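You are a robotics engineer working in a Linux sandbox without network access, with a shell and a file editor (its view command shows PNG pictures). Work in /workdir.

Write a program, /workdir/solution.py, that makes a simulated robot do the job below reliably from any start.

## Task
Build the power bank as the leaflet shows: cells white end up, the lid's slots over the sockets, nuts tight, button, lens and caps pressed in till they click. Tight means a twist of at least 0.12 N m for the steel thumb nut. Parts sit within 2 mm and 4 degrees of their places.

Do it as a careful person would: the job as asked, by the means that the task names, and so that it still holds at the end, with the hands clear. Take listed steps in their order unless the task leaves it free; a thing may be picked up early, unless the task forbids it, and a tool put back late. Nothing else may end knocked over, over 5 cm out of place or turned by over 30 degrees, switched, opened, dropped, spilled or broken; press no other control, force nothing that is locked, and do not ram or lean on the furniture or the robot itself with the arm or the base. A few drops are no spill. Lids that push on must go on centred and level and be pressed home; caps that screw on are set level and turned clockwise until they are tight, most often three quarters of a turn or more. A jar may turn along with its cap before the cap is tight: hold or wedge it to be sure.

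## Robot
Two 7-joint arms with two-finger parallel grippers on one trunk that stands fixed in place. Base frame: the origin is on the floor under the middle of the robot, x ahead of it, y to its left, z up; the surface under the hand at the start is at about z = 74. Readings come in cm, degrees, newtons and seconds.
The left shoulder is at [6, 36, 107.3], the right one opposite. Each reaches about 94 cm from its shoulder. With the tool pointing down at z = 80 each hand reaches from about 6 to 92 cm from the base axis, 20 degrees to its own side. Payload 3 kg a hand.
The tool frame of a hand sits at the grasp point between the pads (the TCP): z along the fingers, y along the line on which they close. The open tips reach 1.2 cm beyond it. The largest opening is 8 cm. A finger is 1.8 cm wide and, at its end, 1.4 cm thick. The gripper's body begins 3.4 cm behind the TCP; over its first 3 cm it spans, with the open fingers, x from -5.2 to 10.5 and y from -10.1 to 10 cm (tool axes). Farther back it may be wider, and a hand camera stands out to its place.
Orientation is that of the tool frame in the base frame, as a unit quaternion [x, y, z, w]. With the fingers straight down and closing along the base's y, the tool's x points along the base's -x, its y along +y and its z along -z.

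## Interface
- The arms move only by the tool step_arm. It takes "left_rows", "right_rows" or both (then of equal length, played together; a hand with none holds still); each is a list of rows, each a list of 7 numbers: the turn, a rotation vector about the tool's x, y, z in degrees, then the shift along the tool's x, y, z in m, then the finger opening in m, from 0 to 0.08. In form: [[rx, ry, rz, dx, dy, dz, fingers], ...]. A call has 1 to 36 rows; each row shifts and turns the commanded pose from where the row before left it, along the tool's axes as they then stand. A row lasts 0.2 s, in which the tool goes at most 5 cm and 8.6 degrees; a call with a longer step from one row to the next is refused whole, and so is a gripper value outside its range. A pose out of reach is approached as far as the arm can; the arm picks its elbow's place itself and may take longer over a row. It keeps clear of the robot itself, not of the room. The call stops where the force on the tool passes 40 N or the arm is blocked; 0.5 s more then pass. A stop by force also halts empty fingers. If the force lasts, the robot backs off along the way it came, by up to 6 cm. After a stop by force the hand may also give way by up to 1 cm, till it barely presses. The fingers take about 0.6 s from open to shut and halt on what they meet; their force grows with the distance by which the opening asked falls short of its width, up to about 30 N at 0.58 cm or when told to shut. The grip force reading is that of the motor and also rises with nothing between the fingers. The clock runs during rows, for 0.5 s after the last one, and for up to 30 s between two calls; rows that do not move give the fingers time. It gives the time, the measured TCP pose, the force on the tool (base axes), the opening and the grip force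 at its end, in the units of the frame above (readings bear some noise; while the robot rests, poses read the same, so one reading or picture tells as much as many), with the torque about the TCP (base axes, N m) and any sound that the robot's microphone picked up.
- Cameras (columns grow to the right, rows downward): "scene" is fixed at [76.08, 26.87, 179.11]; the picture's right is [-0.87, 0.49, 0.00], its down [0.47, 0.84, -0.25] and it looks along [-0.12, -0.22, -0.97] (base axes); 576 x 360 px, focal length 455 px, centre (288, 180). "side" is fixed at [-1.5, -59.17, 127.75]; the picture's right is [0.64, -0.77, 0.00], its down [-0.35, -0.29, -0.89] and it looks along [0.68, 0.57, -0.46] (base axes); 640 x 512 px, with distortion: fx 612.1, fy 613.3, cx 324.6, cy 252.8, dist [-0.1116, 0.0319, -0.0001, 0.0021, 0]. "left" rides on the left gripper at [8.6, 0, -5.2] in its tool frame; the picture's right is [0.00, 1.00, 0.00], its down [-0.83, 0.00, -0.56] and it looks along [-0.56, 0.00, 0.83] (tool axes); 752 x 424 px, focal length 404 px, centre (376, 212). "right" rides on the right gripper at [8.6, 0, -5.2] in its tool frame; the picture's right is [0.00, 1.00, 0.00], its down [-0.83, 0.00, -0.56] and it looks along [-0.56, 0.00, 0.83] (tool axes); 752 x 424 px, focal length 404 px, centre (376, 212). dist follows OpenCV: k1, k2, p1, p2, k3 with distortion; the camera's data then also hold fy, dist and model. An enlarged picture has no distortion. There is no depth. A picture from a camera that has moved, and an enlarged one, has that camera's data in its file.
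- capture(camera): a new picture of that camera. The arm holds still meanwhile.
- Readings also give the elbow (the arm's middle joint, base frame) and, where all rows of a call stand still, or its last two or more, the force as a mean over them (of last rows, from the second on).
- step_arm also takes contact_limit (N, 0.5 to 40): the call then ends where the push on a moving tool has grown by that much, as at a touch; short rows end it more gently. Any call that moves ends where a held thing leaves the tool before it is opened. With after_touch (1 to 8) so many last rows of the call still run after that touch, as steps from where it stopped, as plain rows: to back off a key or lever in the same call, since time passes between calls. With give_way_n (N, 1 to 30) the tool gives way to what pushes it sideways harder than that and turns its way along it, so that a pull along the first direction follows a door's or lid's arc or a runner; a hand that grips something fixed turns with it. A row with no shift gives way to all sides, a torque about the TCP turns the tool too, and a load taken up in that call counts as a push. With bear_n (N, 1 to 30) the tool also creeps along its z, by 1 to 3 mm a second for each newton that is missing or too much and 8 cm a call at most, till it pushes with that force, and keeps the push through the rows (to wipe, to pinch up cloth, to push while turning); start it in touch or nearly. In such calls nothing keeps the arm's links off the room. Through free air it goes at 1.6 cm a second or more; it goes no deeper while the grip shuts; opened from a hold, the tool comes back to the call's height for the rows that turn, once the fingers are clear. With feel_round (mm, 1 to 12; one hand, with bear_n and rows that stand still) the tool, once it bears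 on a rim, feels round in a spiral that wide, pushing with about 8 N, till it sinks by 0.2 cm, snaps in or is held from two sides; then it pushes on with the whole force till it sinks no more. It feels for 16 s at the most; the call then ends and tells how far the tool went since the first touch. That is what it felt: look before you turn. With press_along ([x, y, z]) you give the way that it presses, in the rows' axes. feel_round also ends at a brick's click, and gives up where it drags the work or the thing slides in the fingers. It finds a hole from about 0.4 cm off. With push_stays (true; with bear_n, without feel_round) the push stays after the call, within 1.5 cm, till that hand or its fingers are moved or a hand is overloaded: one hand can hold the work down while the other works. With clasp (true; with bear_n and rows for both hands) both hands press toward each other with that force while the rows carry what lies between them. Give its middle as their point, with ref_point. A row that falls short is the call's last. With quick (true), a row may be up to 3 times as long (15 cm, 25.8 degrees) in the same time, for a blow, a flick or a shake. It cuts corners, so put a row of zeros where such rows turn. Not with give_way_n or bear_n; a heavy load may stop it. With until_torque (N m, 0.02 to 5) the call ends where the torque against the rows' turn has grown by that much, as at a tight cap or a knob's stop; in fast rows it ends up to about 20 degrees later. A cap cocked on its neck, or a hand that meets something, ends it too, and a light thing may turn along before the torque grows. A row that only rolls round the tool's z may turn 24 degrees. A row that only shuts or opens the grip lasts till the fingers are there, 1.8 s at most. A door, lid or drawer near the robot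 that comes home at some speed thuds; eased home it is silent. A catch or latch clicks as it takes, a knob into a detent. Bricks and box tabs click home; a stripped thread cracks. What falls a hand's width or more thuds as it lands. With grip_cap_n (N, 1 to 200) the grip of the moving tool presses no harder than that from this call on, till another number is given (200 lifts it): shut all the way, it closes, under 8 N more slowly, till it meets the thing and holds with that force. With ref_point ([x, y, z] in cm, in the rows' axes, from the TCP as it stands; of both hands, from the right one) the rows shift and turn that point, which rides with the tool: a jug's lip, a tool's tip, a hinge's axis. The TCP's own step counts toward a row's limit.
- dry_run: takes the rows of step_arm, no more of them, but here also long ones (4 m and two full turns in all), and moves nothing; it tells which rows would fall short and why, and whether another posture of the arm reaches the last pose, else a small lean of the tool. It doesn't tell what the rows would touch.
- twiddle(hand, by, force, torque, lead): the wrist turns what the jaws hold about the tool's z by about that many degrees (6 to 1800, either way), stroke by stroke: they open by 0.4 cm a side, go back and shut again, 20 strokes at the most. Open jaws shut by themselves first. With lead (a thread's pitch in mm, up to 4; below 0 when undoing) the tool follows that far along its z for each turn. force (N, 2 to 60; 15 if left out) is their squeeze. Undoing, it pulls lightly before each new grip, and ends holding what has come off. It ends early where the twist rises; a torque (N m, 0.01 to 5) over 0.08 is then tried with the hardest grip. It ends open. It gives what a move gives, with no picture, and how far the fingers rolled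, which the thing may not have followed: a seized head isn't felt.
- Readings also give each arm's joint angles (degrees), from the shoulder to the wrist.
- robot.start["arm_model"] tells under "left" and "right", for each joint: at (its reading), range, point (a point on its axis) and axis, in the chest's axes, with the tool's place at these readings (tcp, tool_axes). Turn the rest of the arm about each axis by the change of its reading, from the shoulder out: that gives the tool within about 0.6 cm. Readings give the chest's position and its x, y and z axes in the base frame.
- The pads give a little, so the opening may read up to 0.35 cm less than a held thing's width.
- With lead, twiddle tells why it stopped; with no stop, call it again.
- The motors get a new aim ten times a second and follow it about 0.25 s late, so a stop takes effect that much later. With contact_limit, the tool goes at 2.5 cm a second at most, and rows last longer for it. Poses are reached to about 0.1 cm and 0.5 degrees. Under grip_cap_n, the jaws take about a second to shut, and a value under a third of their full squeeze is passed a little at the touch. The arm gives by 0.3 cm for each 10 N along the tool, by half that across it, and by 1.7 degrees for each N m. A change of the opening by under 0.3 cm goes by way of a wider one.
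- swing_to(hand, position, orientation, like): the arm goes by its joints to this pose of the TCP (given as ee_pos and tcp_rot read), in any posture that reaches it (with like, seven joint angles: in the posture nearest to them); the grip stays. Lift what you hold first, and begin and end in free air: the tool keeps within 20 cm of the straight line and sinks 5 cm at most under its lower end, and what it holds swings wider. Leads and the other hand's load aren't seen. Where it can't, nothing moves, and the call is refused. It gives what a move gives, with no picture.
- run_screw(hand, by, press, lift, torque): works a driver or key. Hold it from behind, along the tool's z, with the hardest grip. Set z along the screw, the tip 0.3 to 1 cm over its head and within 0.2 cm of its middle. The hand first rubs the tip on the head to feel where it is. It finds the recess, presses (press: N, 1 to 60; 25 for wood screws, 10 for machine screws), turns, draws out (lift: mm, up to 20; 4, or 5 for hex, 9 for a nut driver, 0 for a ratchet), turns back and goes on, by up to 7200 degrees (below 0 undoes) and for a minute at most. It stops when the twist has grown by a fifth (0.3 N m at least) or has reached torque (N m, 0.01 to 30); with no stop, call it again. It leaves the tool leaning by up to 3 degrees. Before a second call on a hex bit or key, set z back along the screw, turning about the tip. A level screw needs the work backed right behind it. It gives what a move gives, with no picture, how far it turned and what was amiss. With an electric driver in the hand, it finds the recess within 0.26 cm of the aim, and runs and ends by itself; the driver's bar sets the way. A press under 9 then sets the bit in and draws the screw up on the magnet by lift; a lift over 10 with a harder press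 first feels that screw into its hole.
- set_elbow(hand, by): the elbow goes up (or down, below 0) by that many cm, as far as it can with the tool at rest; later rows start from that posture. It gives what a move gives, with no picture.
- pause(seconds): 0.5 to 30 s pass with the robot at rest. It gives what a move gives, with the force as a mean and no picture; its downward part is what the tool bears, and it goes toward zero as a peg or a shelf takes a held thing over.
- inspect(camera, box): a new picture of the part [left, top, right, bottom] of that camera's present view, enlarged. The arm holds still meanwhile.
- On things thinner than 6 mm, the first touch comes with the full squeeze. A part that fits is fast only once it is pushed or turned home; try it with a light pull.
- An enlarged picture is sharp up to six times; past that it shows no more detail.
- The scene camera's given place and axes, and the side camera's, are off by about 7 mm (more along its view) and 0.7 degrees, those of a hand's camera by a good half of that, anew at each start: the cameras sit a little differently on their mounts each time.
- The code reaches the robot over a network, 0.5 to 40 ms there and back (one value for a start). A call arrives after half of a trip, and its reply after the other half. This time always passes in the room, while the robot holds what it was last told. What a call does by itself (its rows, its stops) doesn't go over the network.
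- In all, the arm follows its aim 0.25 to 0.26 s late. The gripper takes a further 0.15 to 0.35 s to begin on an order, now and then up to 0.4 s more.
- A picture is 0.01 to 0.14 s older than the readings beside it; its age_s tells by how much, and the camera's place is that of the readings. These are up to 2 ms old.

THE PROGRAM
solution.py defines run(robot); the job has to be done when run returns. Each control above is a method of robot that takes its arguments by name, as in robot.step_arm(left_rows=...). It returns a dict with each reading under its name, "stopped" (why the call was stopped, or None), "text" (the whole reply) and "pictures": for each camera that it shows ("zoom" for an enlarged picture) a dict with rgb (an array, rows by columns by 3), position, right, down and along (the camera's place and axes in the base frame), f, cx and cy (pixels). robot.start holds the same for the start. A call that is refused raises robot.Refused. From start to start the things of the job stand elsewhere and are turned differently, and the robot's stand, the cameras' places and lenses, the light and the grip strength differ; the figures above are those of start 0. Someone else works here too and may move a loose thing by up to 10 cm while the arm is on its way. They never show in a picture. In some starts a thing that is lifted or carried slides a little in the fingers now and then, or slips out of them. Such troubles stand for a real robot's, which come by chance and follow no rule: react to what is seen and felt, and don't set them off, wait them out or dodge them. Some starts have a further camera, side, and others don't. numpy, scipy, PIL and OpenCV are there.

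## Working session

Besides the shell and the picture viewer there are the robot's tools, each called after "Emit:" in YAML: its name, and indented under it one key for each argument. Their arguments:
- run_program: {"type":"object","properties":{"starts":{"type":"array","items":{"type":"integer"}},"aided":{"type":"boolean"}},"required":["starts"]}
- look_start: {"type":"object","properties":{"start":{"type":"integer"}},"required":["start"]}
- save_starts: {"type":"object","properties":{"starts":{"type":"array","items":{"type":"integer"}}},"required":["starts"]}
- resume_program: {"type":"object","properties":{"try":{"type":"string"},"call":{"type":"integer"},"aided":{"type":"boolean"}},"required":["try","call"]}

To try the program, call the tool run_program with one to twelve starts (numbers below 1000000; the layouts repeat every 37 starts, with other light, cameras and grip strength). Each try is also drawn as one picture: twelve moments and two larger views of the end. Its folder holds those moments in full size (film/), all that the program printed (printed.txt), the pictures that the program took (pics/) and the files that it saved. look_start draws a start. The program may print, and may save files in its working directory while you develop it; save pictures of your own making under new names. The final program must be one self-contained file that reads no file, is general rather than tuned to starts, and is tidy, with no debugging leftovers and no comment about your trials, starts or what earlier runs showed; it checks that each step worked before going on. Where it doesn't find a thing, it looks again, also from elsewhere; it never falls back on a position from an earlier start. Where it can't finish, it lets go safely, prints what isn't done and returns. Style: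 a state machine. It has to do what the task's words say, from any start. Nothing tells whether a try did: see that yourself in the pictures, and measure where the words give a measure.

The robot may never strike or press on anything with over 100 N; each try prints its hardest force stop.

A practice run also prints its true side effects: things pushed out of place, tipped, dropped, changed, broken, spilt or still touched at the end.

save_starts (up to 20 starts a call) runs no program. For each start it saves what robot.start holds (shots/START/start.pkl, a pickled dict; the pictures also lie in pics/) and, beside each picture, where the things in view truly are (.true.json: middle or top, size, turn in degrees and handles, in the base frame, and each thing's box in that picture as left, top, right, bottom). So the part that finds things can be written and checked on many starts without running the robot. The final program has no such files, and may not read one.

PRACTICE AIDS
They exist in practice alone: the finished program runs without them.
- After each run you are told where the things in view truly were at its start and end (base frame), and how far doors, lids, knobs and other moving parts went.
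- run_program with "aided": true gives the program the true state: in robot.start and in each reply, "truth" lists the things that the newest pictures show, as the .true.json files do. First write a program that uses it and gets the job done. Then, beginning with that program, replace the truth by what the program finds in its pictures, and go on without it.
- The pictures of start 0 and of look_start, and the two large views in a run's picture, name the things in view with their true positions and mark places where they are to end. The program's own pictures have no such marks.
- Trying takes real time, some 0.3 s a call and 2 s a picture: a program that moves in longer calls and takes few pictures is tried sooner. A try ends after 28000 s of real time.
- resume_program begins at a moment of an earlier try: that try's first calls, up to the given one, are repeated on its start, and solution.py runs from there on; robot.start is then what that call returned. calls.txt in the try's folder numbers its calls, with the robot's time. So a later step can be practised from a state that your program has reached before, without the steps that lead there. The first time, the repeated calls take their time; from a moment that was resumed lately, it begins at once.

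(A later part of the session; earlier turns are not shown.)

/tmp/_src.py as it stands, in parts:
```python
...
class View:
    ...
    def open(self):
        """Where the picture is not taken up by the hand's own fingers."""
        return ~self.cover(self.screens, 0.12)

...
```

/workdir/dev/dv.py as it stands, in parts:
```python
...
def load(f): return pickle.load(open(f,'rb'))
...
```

```bash
cd /workdir && cat src/i_plan.py src/h_room.py
```

```text
# ----------------------------------------------------------------------------------------------
# The leaflet's steps, and the search for the cheapest run of moves that gets a part to its place
# ----------------------------------------------------------------------------------------------

@dataclass(eq=False)
class Step:
    kind: Kind
    place: tuple        # in the base's frame
    entry: float        # how far over its place the part begins to fit closely
    drop: float         # from how far over its place it may be let go
    stand: float        # how far over its place it may be when it meets something, and still be rightly entered


LID_SEAT = 8.87
BANK_ROOM = Shape().block(0, 0, 0, 12, 9.8, 6.2)
STEPS = [
    *(Step(CELL, (k * CELL_PITCH, y, 1.1), 1.5, 1.3, 0.5) for y in (ROW_Y, -ROW_Y) for k in (-1.5, 1.5, -0.5, 0.5)),
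    Step(CHARGER, (0, 0, 1.1), 2.05, 1.45, 0.5),
    *(Step(BAR, (0, y, 7.03), 0.8, 0.85, 0.3) for y in (ROW_Y, -ROW_Y)),
    Step(SOCKET_BOARD, (0, 0, 7.89), 2.4, 1.3, 0.5),
    Step(SLEEVE, (0, 0, 1.1), 7.0, 0.1, 0.18),
    Step(LID, (0, 0, LID_SEAT), 1.45, 0.75, 0.3),
    *(Step(NUT, (x, 0, LID_SEAT + 0.72), 0.75, 0.3, 0.64) for x in (-STUD_X, STUD_X)),
    Step(BUTTON, (-1.3, 1.7, 9.13), 0.5, 0.15, 0.24),
    Step(LENS, (1.3, 1.7, 9.03), 0.6, 0.15, 0.3),
    *(Step(CAP, (x, -1.7, 9.1), 0.52, 0.15, 0.24) for x in (-1.3, 1.3)),
]
FITS = [(0.7, 0.35, 0.0), (0.45, 0.15, 0.7), (0.22, 0.08, 2.0)]     # a finger's gap, its margin, and their cost
SHUT = [(0.0, 0.12, 0.0)]
BODY_MARGINS = [(1.0, 0.0), (0.5, 1.5), (0.25, 4.0)]                # the gripper's margin, and its cost
MAX_TILT, MAX_SLOPE, MAX_LEAN = 52, 20, 10
HAND_OVER_COST, PUT_DOWN_COST, SNATCH_COST, DRAG_COST = 4.0, 3.0, 14.0, 32.0
AWKWARD = 25.0          # the cost from which it may pay to move a neighbour away first
MEETING_POINT = np.array([52.0, -2.0, TABLE + 14])


@dataclass(eq=False)
class Held:
    hand: Hand
    kind: Kind
    hold: Hold

    @property
    def part(self):
        return Part(self.kind, self.hand.pose @ inverse(self.hold.grip))


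@dataclass(eq=False)
class Move:
    name: str
    cost: float
    hand: Hand
    tool: np.ndarray        # the hand's pose at the moment that matters
    opening: float
    part: Part              # and the part's
    result: object          # a Held, a loose Part, or None where the plan ends
    rise: float = 0.0       # how far over that pose the fingers have to stay
    slide: np.ndarray = None
    hold: Hold = None       # the one that it was planned with


def hover_over(tool):
    """The pose over this one at which the fingers are above every loose thing."""
    return raised(tool, max(4.0, TABLE + 10.2 - tool[2, 3]))


def leaned_out(hand, tool):
    """The pose turned a little about the fingertips so that the arm reaches it more easily."""
    tips = apply(tool, (0, 0, FINGER_TIP))
    angle = min(2.7 * (hand.stretch(tool) - MAX_STRETCH + 1.2), MAX_LEAN)
    return shift(*tips) @ leaning(tipped(hand.heading(tips), angle)) @ shift(*-tips) @ tool


class Site:
    """The surroundings of a point on the table."""

    def __init__(self, things, centre, radius=12):
        self.things = things
        self.fine, self.coarse = Relief(things, centre, radius, 0.05), Relief(things, centre, radius + 28, 0.25)

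    def stance(self, hand, tool, width, drop=0.0, fits=FITS):
        """The best (cost, opening, rise) with which a hand fits at a pose, or at most `drop` over it. None if it can't."""
        fingers = []
        for gap, margin, cost in fits:
            opening = min(width + 2 * gap, MAX_OPENING)
            rise = max(self.fine.intrusion(apply(tool, finger_points(width, opening)), margin) + 0.1, 0.0)
            fingers += [(cost, opening, rise)] * int(rise <= drop)
            if not rise:
                break
        body = body_points(hand, tool) if fingers else None
        for margin, extra in BODY_MARGINS if fingers else []:
            if (least := self.coarse.intrusion(body, margin) + 0.15) <= drop:
                return min((cost + extra + 2.5 * max(rise, least), opening, max(rise, least)) for cost, opening, rise in fingers)
        return None


def cheapest(moves):
    return min(filter(None, moves), key=lambda move: move.cost, default=None)


class Planner:
    """Plans for parts of one kind: to a step's place or, with no step, out of the way to a bare patch of the table."""

    def __init__(self, rig, things, kind, step=None, place=None):
        self.rig, self.things, self.kind, self.step, self.place = rig, things, kind, step, place
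        self.site, self.seat = cache(self.site), cache(self.seat)

    def site(self, part, radius=12):
        """The surroundings of a loose part, or with None those of the step's place."""
        if part is None:
            return Site(self.things, self.place[:3, 3])
        return Site([thing for thing in self.things if thing[1] is not part.pose], part.middle, radius)

    def strain(self, hand, tool, max_slope=MAX_SLOPE):
        """How awkward a pose near the table is for a hand, or None if it won't do."""
        tilt, slope = angle_between(tool[:3, 2], -EZ), abs(90 - angle_between(tool[:3, 1], EZ))
        if tilt > MAX_TILT or slope > max_slope or not hand.reaches(tool):
            return None
        return tilt / 30 + slope / 10 + 0.25 * max(0.0, hand.stretch(tool) - 66) + abs(hand.roll(tool)) / 200

    def at(self, name, site, hand, hold, part, pose, result, drop=0.0):
        """The move in which a hand has this hold on a part at a pose, or None."""
        tool = pose @ hold.grip
        if tool[2, 2] > -0.5:
            return None
        if name == "pick" and hand.stretch(tool) > MAX_STRETCH - 1.2:
            tool = leaned_out(hand, tool)
        strain = self.strain(hand, tool, MAX_SLOPE * (1 + hold.rough))
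        if strain is None or not (stance := site.stance(hand, tool, hold.width, drop)):
            return None
        cost, opening, rise = stance
        if name == "pick" and rise:
            tool, rise = raised(tool, rise), 0.0
            result = Held(hand, self.kind, replace(hold, grip=inverse(pose) @ tool))
        return Move(name, strain + cost, hand, tool, opening, part or Part(self.kind, pose), result, rise, hold=hold)

    def pick(self, part, hand, hold):
        site, held, best = self.site(part), Held(hand, self.kind, hold), None
        drop = 0.3 if abs(part.pose[2, 2]) < 0.9 else 0.0
        moves = filter(None, (self.at("pick", site, hand, hold, part, part.pose @ t, held, drop) for t in self.kind.turns))
        for move in sorted(moves, key=lambda move: move.cost):
            if best is None or move.cost + hold.cost < best.cost:
                move.cost += hold.cost + 3 * part.hidden((hover_over(move.tool) @ hand.mount)[:3, 3], site.things)
                best = cheapest([best, move])
        return best

    def easy_to_pick(self, part, limit):
        return any((move := self.pick(part, hand, hold)) and move.cost < limit
                   for hold in sorted(self.kind.holds, key=lambda hold: hold.cost) if hold.cost < limit
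                   for hand in self.rig.hands)

    def seat(self, hand, hold, target=None):
        if not self.step or not hold.seats:
            return None
        poses = [self.place @ t for t in self.kind.turns] if target is None else [target.pose]
        drop = self.step.drop + (0 if hold in self.kind.holds else 0.25)     # a hold as it turned out gets some leeway
        return cheapest(self.at("carry", self.site(None), hand, hold, None, pose, None, drop) for pose in poses)

    @cached_property
    def relief(self):
        return table_relief(self.things)

    @cached_property
    def free_site(self):
        """The middle of the widest bare patch of table that both hands reach, and its surroundings."""
        relief, spots = self.relief, np.array(list(itertools.product(range(40, 66), range(-26, 22))), float)
        column, row = np.round((spots - relief.corner) / relief.pitch).astype(int).T
        low, tall = (cv2.distanceTransform(np.uint8(relief.widened[0] < height), cv2.DIST_L2, 5)[row, column] * relief.pitch
                     for height in (0.1, 3.5))
        room = 2 * np.minimum(low, 4.5 + self.kind.size / 2) + np.minimum(tall, 14)
        spot = spots[np.argmax(room - 0.1 * np.linalg.norm(spots - (52, -4), axis=1))]
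        return spot, Site(self.things, spot)

    def put_down(self, held, rest):
        spot, site = self.free_site
        steady, rough = any(rest is park for park in self.kind.parks), held.hold.rough
        parts = [Part(self.kind, self.kind.resting(rest, *spot, TABLE, yaw), 1.0, sure=steady, leeway=0.25 * self.kind.size * rough)
                 for yaw in range(0, 360, 15)]
        move = cheapest(self.at("put_down", site, held.hand, held.hold, part, part.pose, part if self.step and not rough else None,
                                0.6 if rough else 0.15) for part in parts if site.fine.intrusion(part.skin, 1.0) < 0.05)
        if move:
            move.cost += PUT_DOWN_COST + 2 * (not steady)
        return move

    def hand_over(self, held, hold):
        giver, taker = held.hand, self.rig.other(held.hand)
        own, other = ((round(h.width, 2), min(h.width + 1.2, MAX_OPENING)) for h in (held.hold, hold))
        grips = [grip for t in self.kind.turns if (grip := t @ hold.grip)[:3, 2] @ held.hold.grip[:3, 2] < 0.05]
        grips.sort(key=lambda grip: 2 * grip[:3, 2] @ held.hold.grip[:3, 2] - grip[:3, 0] @ held.hold.grip[:3, 0])
        for grip in grips[:5:2] if len(grips) > 4 else grips:
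            if not grippers_clash(inverse(held.hold.grip) @ grip, own, other):
                apart = angle_between(grip[:3, 2], held.hold.grip[:3, 2])
                across = giver.side * (grip[:3, 2] - held.hold.grip[:3, 2])
                level = frame(MEETING_POINT, EY, -EX) @ inverse(frame(self.kind.middle, across, held.hold.grip[:3, 0]))
                moves = []
                for angle in range(0, 360, 15):
                    pose = shift(*MEETING_POINT) @ turn(EY, angle) @ shift(*-MEETING_POINT) @ level
                    tools = [(giver, pose @ held.hold.grip), (taker, pose @ grip)]
                    if all(tool[2, 2] < 0.15 and abs(tool[0, 2]) < 0.6 and abs(hand.roll(tool)) < 130 for hand, tool in tools):
                        rise = max(0.0, *(self.relief.shortfall(body_points(hand, tool @ shift(0, 0, -back)), LOW_HEIGHT)
                                          for hand, tool in tools for back in (0, 11)))
                        if all(hand.reaches(raised(tool, rise)) for hand, tool in tools):
                            cost = sum(abs(tool_yaw(tool)) / 150 + abs(tool[0, 2]) for _, tool in tools) + (180 - apart) / 60
                            moves.append(Move("hand_over", HAND_OVER_COST + hold.cost + cost + rise / 20, taker, raised(pose @ grip, rise),
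                                              other[1], Part(self.kind, raised(pose, rise)), Held(taker, self.kind, hold), hold=hold))
                if moves:
                    return cheapest(moves)
        return None

    def snatch(self, part, site=None, step=15, tilts=TILTS):
        """The best way to get hold of a part anyhow, square to it or not, so as to take it to the bare patch."""
        site, skin, options = site or self.site(part), part.skin, []
        closings = [turn(EZ, yaw_of(part.pose) + yaw)[:3, 1] for yaw in range(0, 180, step)]
        closings += [axis for axis in part.pose[:3, :3].T if 0.05 < abs(axis[2]) < 0.6]
        for closing, share in itertools.product(closings, (0, 0.2, -0.2) if self.kind.small else (0, 0.18, -0.18, 0.33, -0.33)):
            level = frame(part.middle, EZ - closing[2] * closing, np.cross(closing, EZ)) @ shift(share * self.kind.size)
            points = apply(inverse(level), skin)
            points = points[np.abs(points[:, 0]) < FINGER_HALF_WIDTH + 0.1]
            if not len(points) or points[:, 0].min() > -0.3 or points[:, 0].max() < 0.3:
                continue
            _, ys, zs = points[points[:, 2] > points[:, 2].max() - 2.4 + 2.5 * abs(closing[2])].T
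            faces = zs[ys < ys.min() + 0.15], zs[ys > ys.max() - 0.15]
            width, height = round(np.ptp(ys), 1), min(face.min() + 0.6 * np.ptp(face) for face in faces)
            between = inverse(part.pose) @ level @ shift(0, (ys.min() + ys.max()) / 2, height)
            skew = min(angle_between(way * closing, axis) for axis in part.pose[:3, :3].T for way in (1, -1))
            extra = SNATCH_COST + 3 * abs(share) + 0.04 * skew * (self.kind.symmetry > ROUND) + 0.3 * max(width - self.kind.breadth, 0)
            if width < (2.5 * self.kind.breadth if self.kind.small or self.kind is BAR else MAX_OPENING - 0.5):
                options += [Hold(between @ plain.grip, width, plain.cost + extra, lay=placed(part.pose, 0))
                            for plain in from_above(-0.38, width, tilts)]
        best = None
        for hold, hand in itertools.product(sorted(options, key=lambda hold: hold.cost), self.rig.hands):
            held = Held(hand, self.kind, hold)
            if (best is None or hold.cost < best.cost) and (move := self.at("pick", site, hand, hold, part, part.pose, held, 0.36)):
                move.cost += hold.cost
                best = cheapest([best, move])
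        return best

    def presses(self, site, part):
        """Poses in which a hand can rest its shut fingertips on a part, as (cost, hand, pose, lever), best first."""
        found = []
        outward = min(self.rig.hands, key=lambda hand: distance(hand.shoulder, part.middle)).heading(part.middle)
        leans = [-EZ, *(tipped(outward + heading, tilt) for tilt in (12, 24, 36, 48) for heading in range(0, 360, 45)),
                 *(tipped(outward + heading, tilt) for tilt in (30, 39, 42, 45, 51) for heading in (-10, 0, 10))]
        levers = [part.pose[:3, :2] @ spot for spot in itertools.product((0, 1.5, -1.5, 3, -3), (0, 0.65, -0.65))] \
            if self.kind is BAR else [np.zeros(3)]
        points = [np.r_[(part.middle + lever)[:2], top_of([part.body], (part.middle + lever)[None])[0]] for lever in levers]
        for direction, yaw in itertools.product(leans, range(0, 360, 45)):
            tool = pointing((0, 0, 0), direction, yaw + (yaw_of(part.pose) if direction[2] == -1 else outward))
            tips = apply(tool, finger_points(0.0, 0.0))
            lowest = tips[tips[:, 2] < tips[:, 2].min() + 0.02].mean(0)
            for hand, (lever, point) in itertools.product(self.rig.hands, zip(levers, points)):
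                if (strain := self.strain(hand, pose := placed(tool, point - lowest))) is not None:
                    found.append((strain + 0.3 * math.hypot(*lever) + 2 * abs(lever @ part.pose[:3, 1]), hand, pose, lever))
        fitting = (press for press in sorted(found, key=lambda press: press[0]) if site.stance(*press[1:3], 0.0, fits=SHUT))
        return list(itertools.islice(fitting, 60))

    def drag(self, part):
        """Slides a flat part under the fingertips toward where it can be gripped, one or two straight legs away."""
        site, skin = self.site(part, 26), part.skin
        presses = self.presses(site, part)
        stuck = max(site.fine.intrusion(skin, 0), 0) + 0.1
        rest = max(self.kind.rests, key=lambda rest: rest[2, :3] @ part.pose[2, :3])
        heading = yaw_of(part.pose @ inverse(rest))

        def legs(start, step, lengths):
            for way in (turn(EZ, heading + angle)[:3, 0] for angle in range(0, 360, step)):
                free = itertools.takewhile(lambda t: site.fine.intrusion(skin + start + t * way, 0) < stuck, np.arange(0.5, 20, 0.5))
                yield from (t * way for t in free if t in lengths)

        @cache
        def ending(x, y):
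            end = Part(self.kind, self.kind.resting(rest, part.middle[0] + x, part.middle[1] + y, TABLE, heading))
            move = site.fine.intrusion(end.skin, 0.7) < 0.05 and self.snatch(end, site, 45, (0, 28, -28))
            return move.cost - SNATCH_COST if move else math.inf

        @cache
        def sliding(*slide):
            for cost, hand, tool, _ in sorted(presses, key=lambda press: press[0] - 0.2 * press[3] @ unit(slide)):
                if all(hand.reaches(pose) and site.stance(hand, pose, 0.0, fits=SHUT)
                       for pose in (shift(*(t * np.array(slide))) @ tool for t in (1, 0.6, 0.3))):
                    return Move("drag", DRAG_COST + cost, hand, tool, 0.0, part, None, slide=np.array(slide))
            return None

        firsts = [np.zeros(3), *legs(np.zeros(3), 45, (3, 6, 9))] if presses else []
        ways = [(0.15 * (np.linalg.norm(first) + np.linalg.norm(second)) + first.any(), first if first.any() else second, first + second)
                for first in firsts for second in legs(first, 15, (3, 4.5, 6, 9, 12, 15, 18))]
        least, best = math.inf, None
        for effort, slide, whole in sorted(ways, key=lambda way: way[0]):
            if effort < least and (cost := effort + ending(*np.round(whole[:2] / 1.5) * 1.5)) < least and (move := sliding(*slide)):
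                least, best = cost, move
        return best

    def outlook(self, node):
        """A lower bound of what it still costs to get a part in."""
        if node is None:
            return 0.0
        move = isinstance(node, Held) and self.seat(node.hand, node.hold)
        return min(move.cost if move else math.inf, self.least + PUT_DOWN_COST * isinstance(node, Held))

    @cached_property
    def least(self):
        move = cheapest(self.seat(hand, hold) for hand in self.rig.hands for hold in self.kind.holds)
        return move.cost if move else 0.0

    def options(self, node):
        """What may follow on a node, as (its least cost, what it leads to, the function that works it out)."""
        if isinstance(node, Part):
            for hand, hold in itertools.product(self.rig.hands, self.kind.holds):
                yield hold.cost + self.outlook(Held(hand, self.kind, hold)), (hand, hold), partial(self.pick, node, hand, hold)
            if any(pose is node.pose for _, pose in self.things):
                yield SNATCH_COST + PUT_DOWN_COST + self.least, node, partial(self.snatch, node)
                yield DRAG_COST, None, partial(self.drag, node)
        elif node.hold.rough:
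            yield PUT_DOWN_COST + self.least, None, partial(self.put_down, node, node.hold.lay)
        else:
            yield 0.0, None, partial(self.seat, node.hand, node.hold)
            for k, rest in enumerate(self.kind.rests):
                yield PUT_DOWN_COST + self.least, k if self.step else None, partial(self.put_down, node, rest)
            for hold in self.kind.holds:
                held = Held(self.rig.other(node.hand), self.kind, hold)
                yield HAND_OVER_COST + hold.cost + self.outlook(held), (held.hand, hold), partial(self.hand_over, node, hold)

    def route(self, starts):
        """The cheapest moves from one of these nodes (loose parts, or a held one) to the place, or None."""
        queue, reached, order = [], set(), itertools.count()

        def offer(node, spent, moves):
            for bound, key, work_out in self.options(node):
                heapq.heappush(queue, (spent + bound, next(order), spent, moves, key, work_out))

        for start in starts:
            offer(start, 0.0, [])
        while queue:
            _, _, spent, moves, key, work_out = heapq.heappop(queue)
            if key in reached:
                continue
            if work_out is None and key is None:
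                return moves
            if work_out is None:
                reached.add(key)
                offer(moves[-1].result, spent, moves)
            elif move := work_out():
                spent += move.cost
                heapq.heappush(queue, (spent + self.outlook(move.result), next(order), spent, [*moves, move], key, None))
        return None


def next_route(rig, bench, steps, datum, held):
    """The moves to make next: those of the first step, unless a part lies on the bank or would be hemmed in by it."""
    def planner(kind, without=None):
        things = bench.things(but=without)
        if kind is steps[0].kind:
            return Planner(rig, things, kind, steps[0], datum @ shift(*steps[0].place))
        return Planner(rig, things, kind)

    def route_for(parts):
        def cost(route):
            return sum(move.cost for move in route) if route else math.inf

        best = planner(parts[0].kind).route(parts)
        gaps = {other: min(distance(other.middle, part.middle) for part in parts)
                for other in bench.loose if other not in parts and other.kind.parks}
        for other in sorted(gaps, key=gaps.get)[:3] if cost(best) > AWKWARD else []:
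            if gaps[other] < 15 and (then := cost(planner(parts[0].kind, other).route(parts))) < cost(best) - PUT_DOWN_COST:
                if cost(aside := Planner(rig, bench.things(), other.kind).route([other])) + then < cost(best):
                    return aside
        return best

    def doomed(part):
        before = list(itertools.takewhile(lambda step: step.kind is not part.kind, steps))
        if part.doomed is None:
            later = [other.body for other in bench.loose if KINDS.index(other.kind) >= KINDS.index(part.kind)]
            bank = [(step.kind.shape, datum @ shift(*step.place)) for step in before]
            part.doomed = (distance(part.middle[:2], datum[:2, 3]) < 22 and (part.kind.small or part.kind is BAR)
                           and not Planner(rig, bench.fixed() + bank + later, part.kind).easy_to_pick(part, 4.5))
        return part.doomed and any(not step.kind.small for step in before)

    if held:
        return planner(held.kind).route([held])
    on_bank = [part for part in bench.loose if BANK_ROOM.holds_any(apply(inverse(datum), part.skin), 0)]
    rescues = (route_for([part]) for part in itertools.chain(on_bank, filter(doomed, bench.loose)))
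    return next(filter(None, rescues), None) or route_for([part for part in bench.loose if part.kind is steps[0].kind])

# ----------------------------------------------------------------------------------------------
# Room for the hands. Nothing on the table overhangs, so a map of heights tells where a hand fits,
# and a hand that fits can come and go straight from above.
# ----------------------------------------------------------------------------------------------

CLEAR_HEIGHT, LOW_HEIGHT = TABLE + 12.5, TABLE + 8.5    # above all that stands on the table, and above every loose part


class Relief:
    def __init__(self, things, centre, radius, pitch):
        self.pitch, self.count = pitch, round(2 * radius / pitch)
        self.corner = np.asarray(centre[:2], float) - radius
        heights = np.zeros((self.count, self.count), np.float32)
        for shape, pose in things:
            if distance(apply(pose, shape.ball[0])[:2], centre[:2]) < 1.5 * radius + shape.ball[1]:
                for solid, corners in zip(shape.solids, shape.corners):
                    self.add(heights, solid, apply(pose, corners), pose)
        self.widened = {0: heights}

    def add(self, heights, solid, corners, pose):
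        outline = cv2.convexHull(np.round((corners[:, :2] - self.corner) / self.pitch * 16).astype(np.int32))
        low = np.clip(outline.min((0, 1)) // 16 - 1, 0, self.count)
        high = np.clip(outline.max((0, 1)) // 16 + 2, 0, self.count)
        if (high > low).all():
            mask = cv2.fillConvexPoly(np.zeros((high - low)[::-1], np.uint8), outline - np.int32(16 * low), 1, shift=4)
            rows, columns = np.nonzero(mask) + low[::-1, None]
            normals = solid[0] @ pose[:3, :3].T
            up = normals[:, 2] > 0.05
            places = np.c_[columns, rows] * self.pitch + self.corner
            tops = ((solid[1] + normals @ pose[:3, 3])[up] - places @ normals[up, :2].T) / normals[up, 2]
            heights[rows, columns] = np.maximum(heights[rows, columns], np.minimum(tops.min(1), corners[:, 2].max()) - TABLE)

    def intrusion(self, points, margin):
        """How far the points would have to rise to be clear of all that is within the margin of them."""
        cells = round(margin / self.pitch)
        if cells not in self.widened:
            self.widened[cells] = cv2.dilate(self.widened[0],
                                             cv2.getStructuringElement(cv2.MORPH_ELLIPSE, (2 * cells + 1,) * 2))
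        index = np.clip((points[..., :2] - self.corner) / self.pitch + 0.5, 0, self.count - 1).astype(int)
        return (self.widened[cells][index[..., 1], index[..., 0]] + TABLE - points[..., 2]).max(-1)

    def shortfall(self, points, floor):
        """How far the points would have to rise to be well clear of it all, and above the floor."""
        return max(2 + self.intrusion(points, 2), floor - points[:, 2].min())


def table_relief(things):
    return Relief(things, (60, 0), 85, 0.25)


def gripper_shape():
    """The gripper's body, the box on its back, the camera on its bracket, and the wrist with its lead and handle."""
    shape = Shape().block(0, 0, -7.3, -3.4, 4.2, 20.4).block(0, 0, -10.3, -7.3, 6.2, 20.4).block(-3.7, 0, -9, -4.4, 3.2, 3.8)
    shape.block(9.1, 0, -8.5, -4.7, 3.4, 4.6).block(5.2, 0, -10, -7.2, 4.4, 2)
    return shape.barrel(0, 0, -25, -10.3, 4.8).block(0, -7.6, -12.8, -7, 1.4, 6.2).block(0, 6, -14.8, -10.6, 7.2, 6.4)


GRIPPER = gripper_shape()
GRIPPER_POINTS = np.vstack([GRIPPER.skin[np.unique(np.round(GRIPPER.skin / 0.9), axis=0, return_index=True)[1]],
                            GRIPPER.skin[GRIPPER.skin[:, 2] > -4.8]])
WRIST_BALL = 7.0 * np.array([unit(p) for p in itertools.product((-1, 0, 1), (-1, 0, 1), (-1, -0.4, 0)) if any(p)])


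@cache
def finger_points(width, opening):
    """Points on the room that the fingers, which widen from their tips, sweep between two openings (tool's frame)."""
    square = [(a, b) for a in np.linspace(-1, 1, 7) for b in np.linspace(0, 1, 8)]
    rim = [(a, b) for a, b in square if abs(a) == 1 or b in (0, 1)]
    points = np.array([(a * (FINGER_HALF_WIDTH + 0.045 * up),
                        width / 2 + b * ((opening - width) / 2 + min(FINGER_THICKNESS + 0.31 * up, 2.65)), FINGER_TIP - up)
                       for up in np.arange(0, 4.7, 0.33) for a, b in (rim if up else square)])
    return np.vstack([points, points * [1, -1, 1]])


@cache
def finger_room(width, opening):
    left, right = np.split(finger_points(width, opening), 2)
    return Shape().hull(left).hull(right)


def grippers_clash(link, a, b):
    """Whether two grippers would touch. `link` is b's pose in a's frame; a and b are their (width, opening)."""
    for pose, own, other in ((link, a, b), (inverse(link), b, a)):
        fingers = np.vstack([apply(pose @ shift(0, 0, -back), finger_points(*other)) for back in (0, 1.5)])
        body = apply(pose, GRIPPER_POINTS)
        if (finger_room(*own).holds_any(fingers, 0.05) or GRIPPER.holds_any(np.vstack([fingers, body]), 0.8)
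                or finger_room(*own).holds_any(body, 0.8)):
            return True
    return False


def body_points(hand, pose):
    """Points on a hand's gripper and wrist at this pose."""
    return np.vstack([apply(pose, GRIPPER_POINTS), hand.wrist(pose) + WRIST_BALL])
```

```bash
cd /workdir && export OMP_NUM_THREADS=1; python3 - <<'E'
import pickle
for r in ('049_start307','049_start305'):
    T=pickle.load(open(f'runs/{r}/end.pkl','rb'))
    print(r)
    for t in T: print('  ',t['name'],t.get('centre'),t.get('tilt'))
    o=pickle.load(open(f'runs/{r}/out.pkl','rb'))
    print(' start')
    for t in o['truth']: 
        if 'cell' not in t['name']: print('  ',t['name'],t.get('centre'),t.get('tilt'))
E
python3 dev/lk.py 049_start307:688,803
```

```text
049_start307
   lithium cell [70.7, -1.1, 78.3] 0
   lithium cell [67.3, -1.0, 78.3] 0
   lithium cell [70.7, -3.2, 78.3] 0
   lithium cell [67.3, -3.2, 78.3] 0
   lithium cell [70.7, 1.0, 78.3] 0
   lithium cell [67.4, 1.0, 78.3] 0
   lithium cell [67.4, 3.2, 78.3] 0
   lithium cell [70.7, 3.1, 78.3] 0
   upright charging board [68.9, 0.0, 78.1] 3
   contact bar [67.4, 0.0, 81.4] 0
   contact bar [70.7, -0.1, 81.4] 0
   socket board [69.0, 0.0, 82.4] 0
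   aluminium sleeve [69.0, 0.0, 79.0] 0
   power bank lid [69.0, 0.0, 83.2] 0
   steel thumb nut [52.1, -4.0, 74.6] 180
   steel thumb nut [69.0, 3.8, 84.7] 0
 start
   upright charging board [76.2, -17.0, 77.4] 3
   contact bar [86.1, -32.0, 74.4] 0
   contact bar [50.4, -2.5, 74.4] 0
   socket board [67.5, -17.0, 76.7] 0
   aluminium sleeve [90.0, 28.5, 77.9] 0
   power bank lid [74.5, -31.0, 76.5] 0
   steel thumb nut [58.6, -27.9, 76.0] 0
   steel thumb nut [72.3, -43.6, 74.6] 0
049_start305
   lithium cell [70.7, -1.0, 78.3] 0
   lithium cell [67.4, 3.2, 78.3] 0
   lithium cell [67.4, 1.1, 78.3] 0
   lithium cell [70.7, 3.2, 78.3] 0
   lithium cell [70.6, 1.1, 78.3] 0
   lithium cell [67.4, -3.1, 78.3] 0
   lithium cell [67.4, -1.0, 78.3] 0
   lithium cell [70.7, -3.1, 78.3] 0
   upright charging board [69.0, 0.1, 78.1] 2
   contact bar [67.4, 0.0, 81.4] 0
   contact bar [70.7, 0.0, 81.4] 0
   socket board [69.0, 0.1, 82.4] 0
   aluminium sleeve [69.1, 0.1, 79.0] 0
   power bank lid [69.1, 0.0, 83.2] 0
   steel thumb nut [69.0, -3.8, 84.2] 0
   steel thumb nut [69.0, 3.8, 84.2] 0
 start
   upright charging board [76.2, -17.0, 77.4] 3
   contact bar [63.6, -35.6, 75.8] 0
   contact bar [69.6, -44.8, 74.4] 0
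   socket board [67.5, -17.0, 76.7] 0
   aluminium sleeve [78.5, 6.9, 77.9] 0
   power bank lid [74.5, -31.0, 76.5] 0
   steel thumb nut [61.4, -6.4, 74.6] 0
   steel thumb nut [47.8, -17.5, 74.6] 0
```

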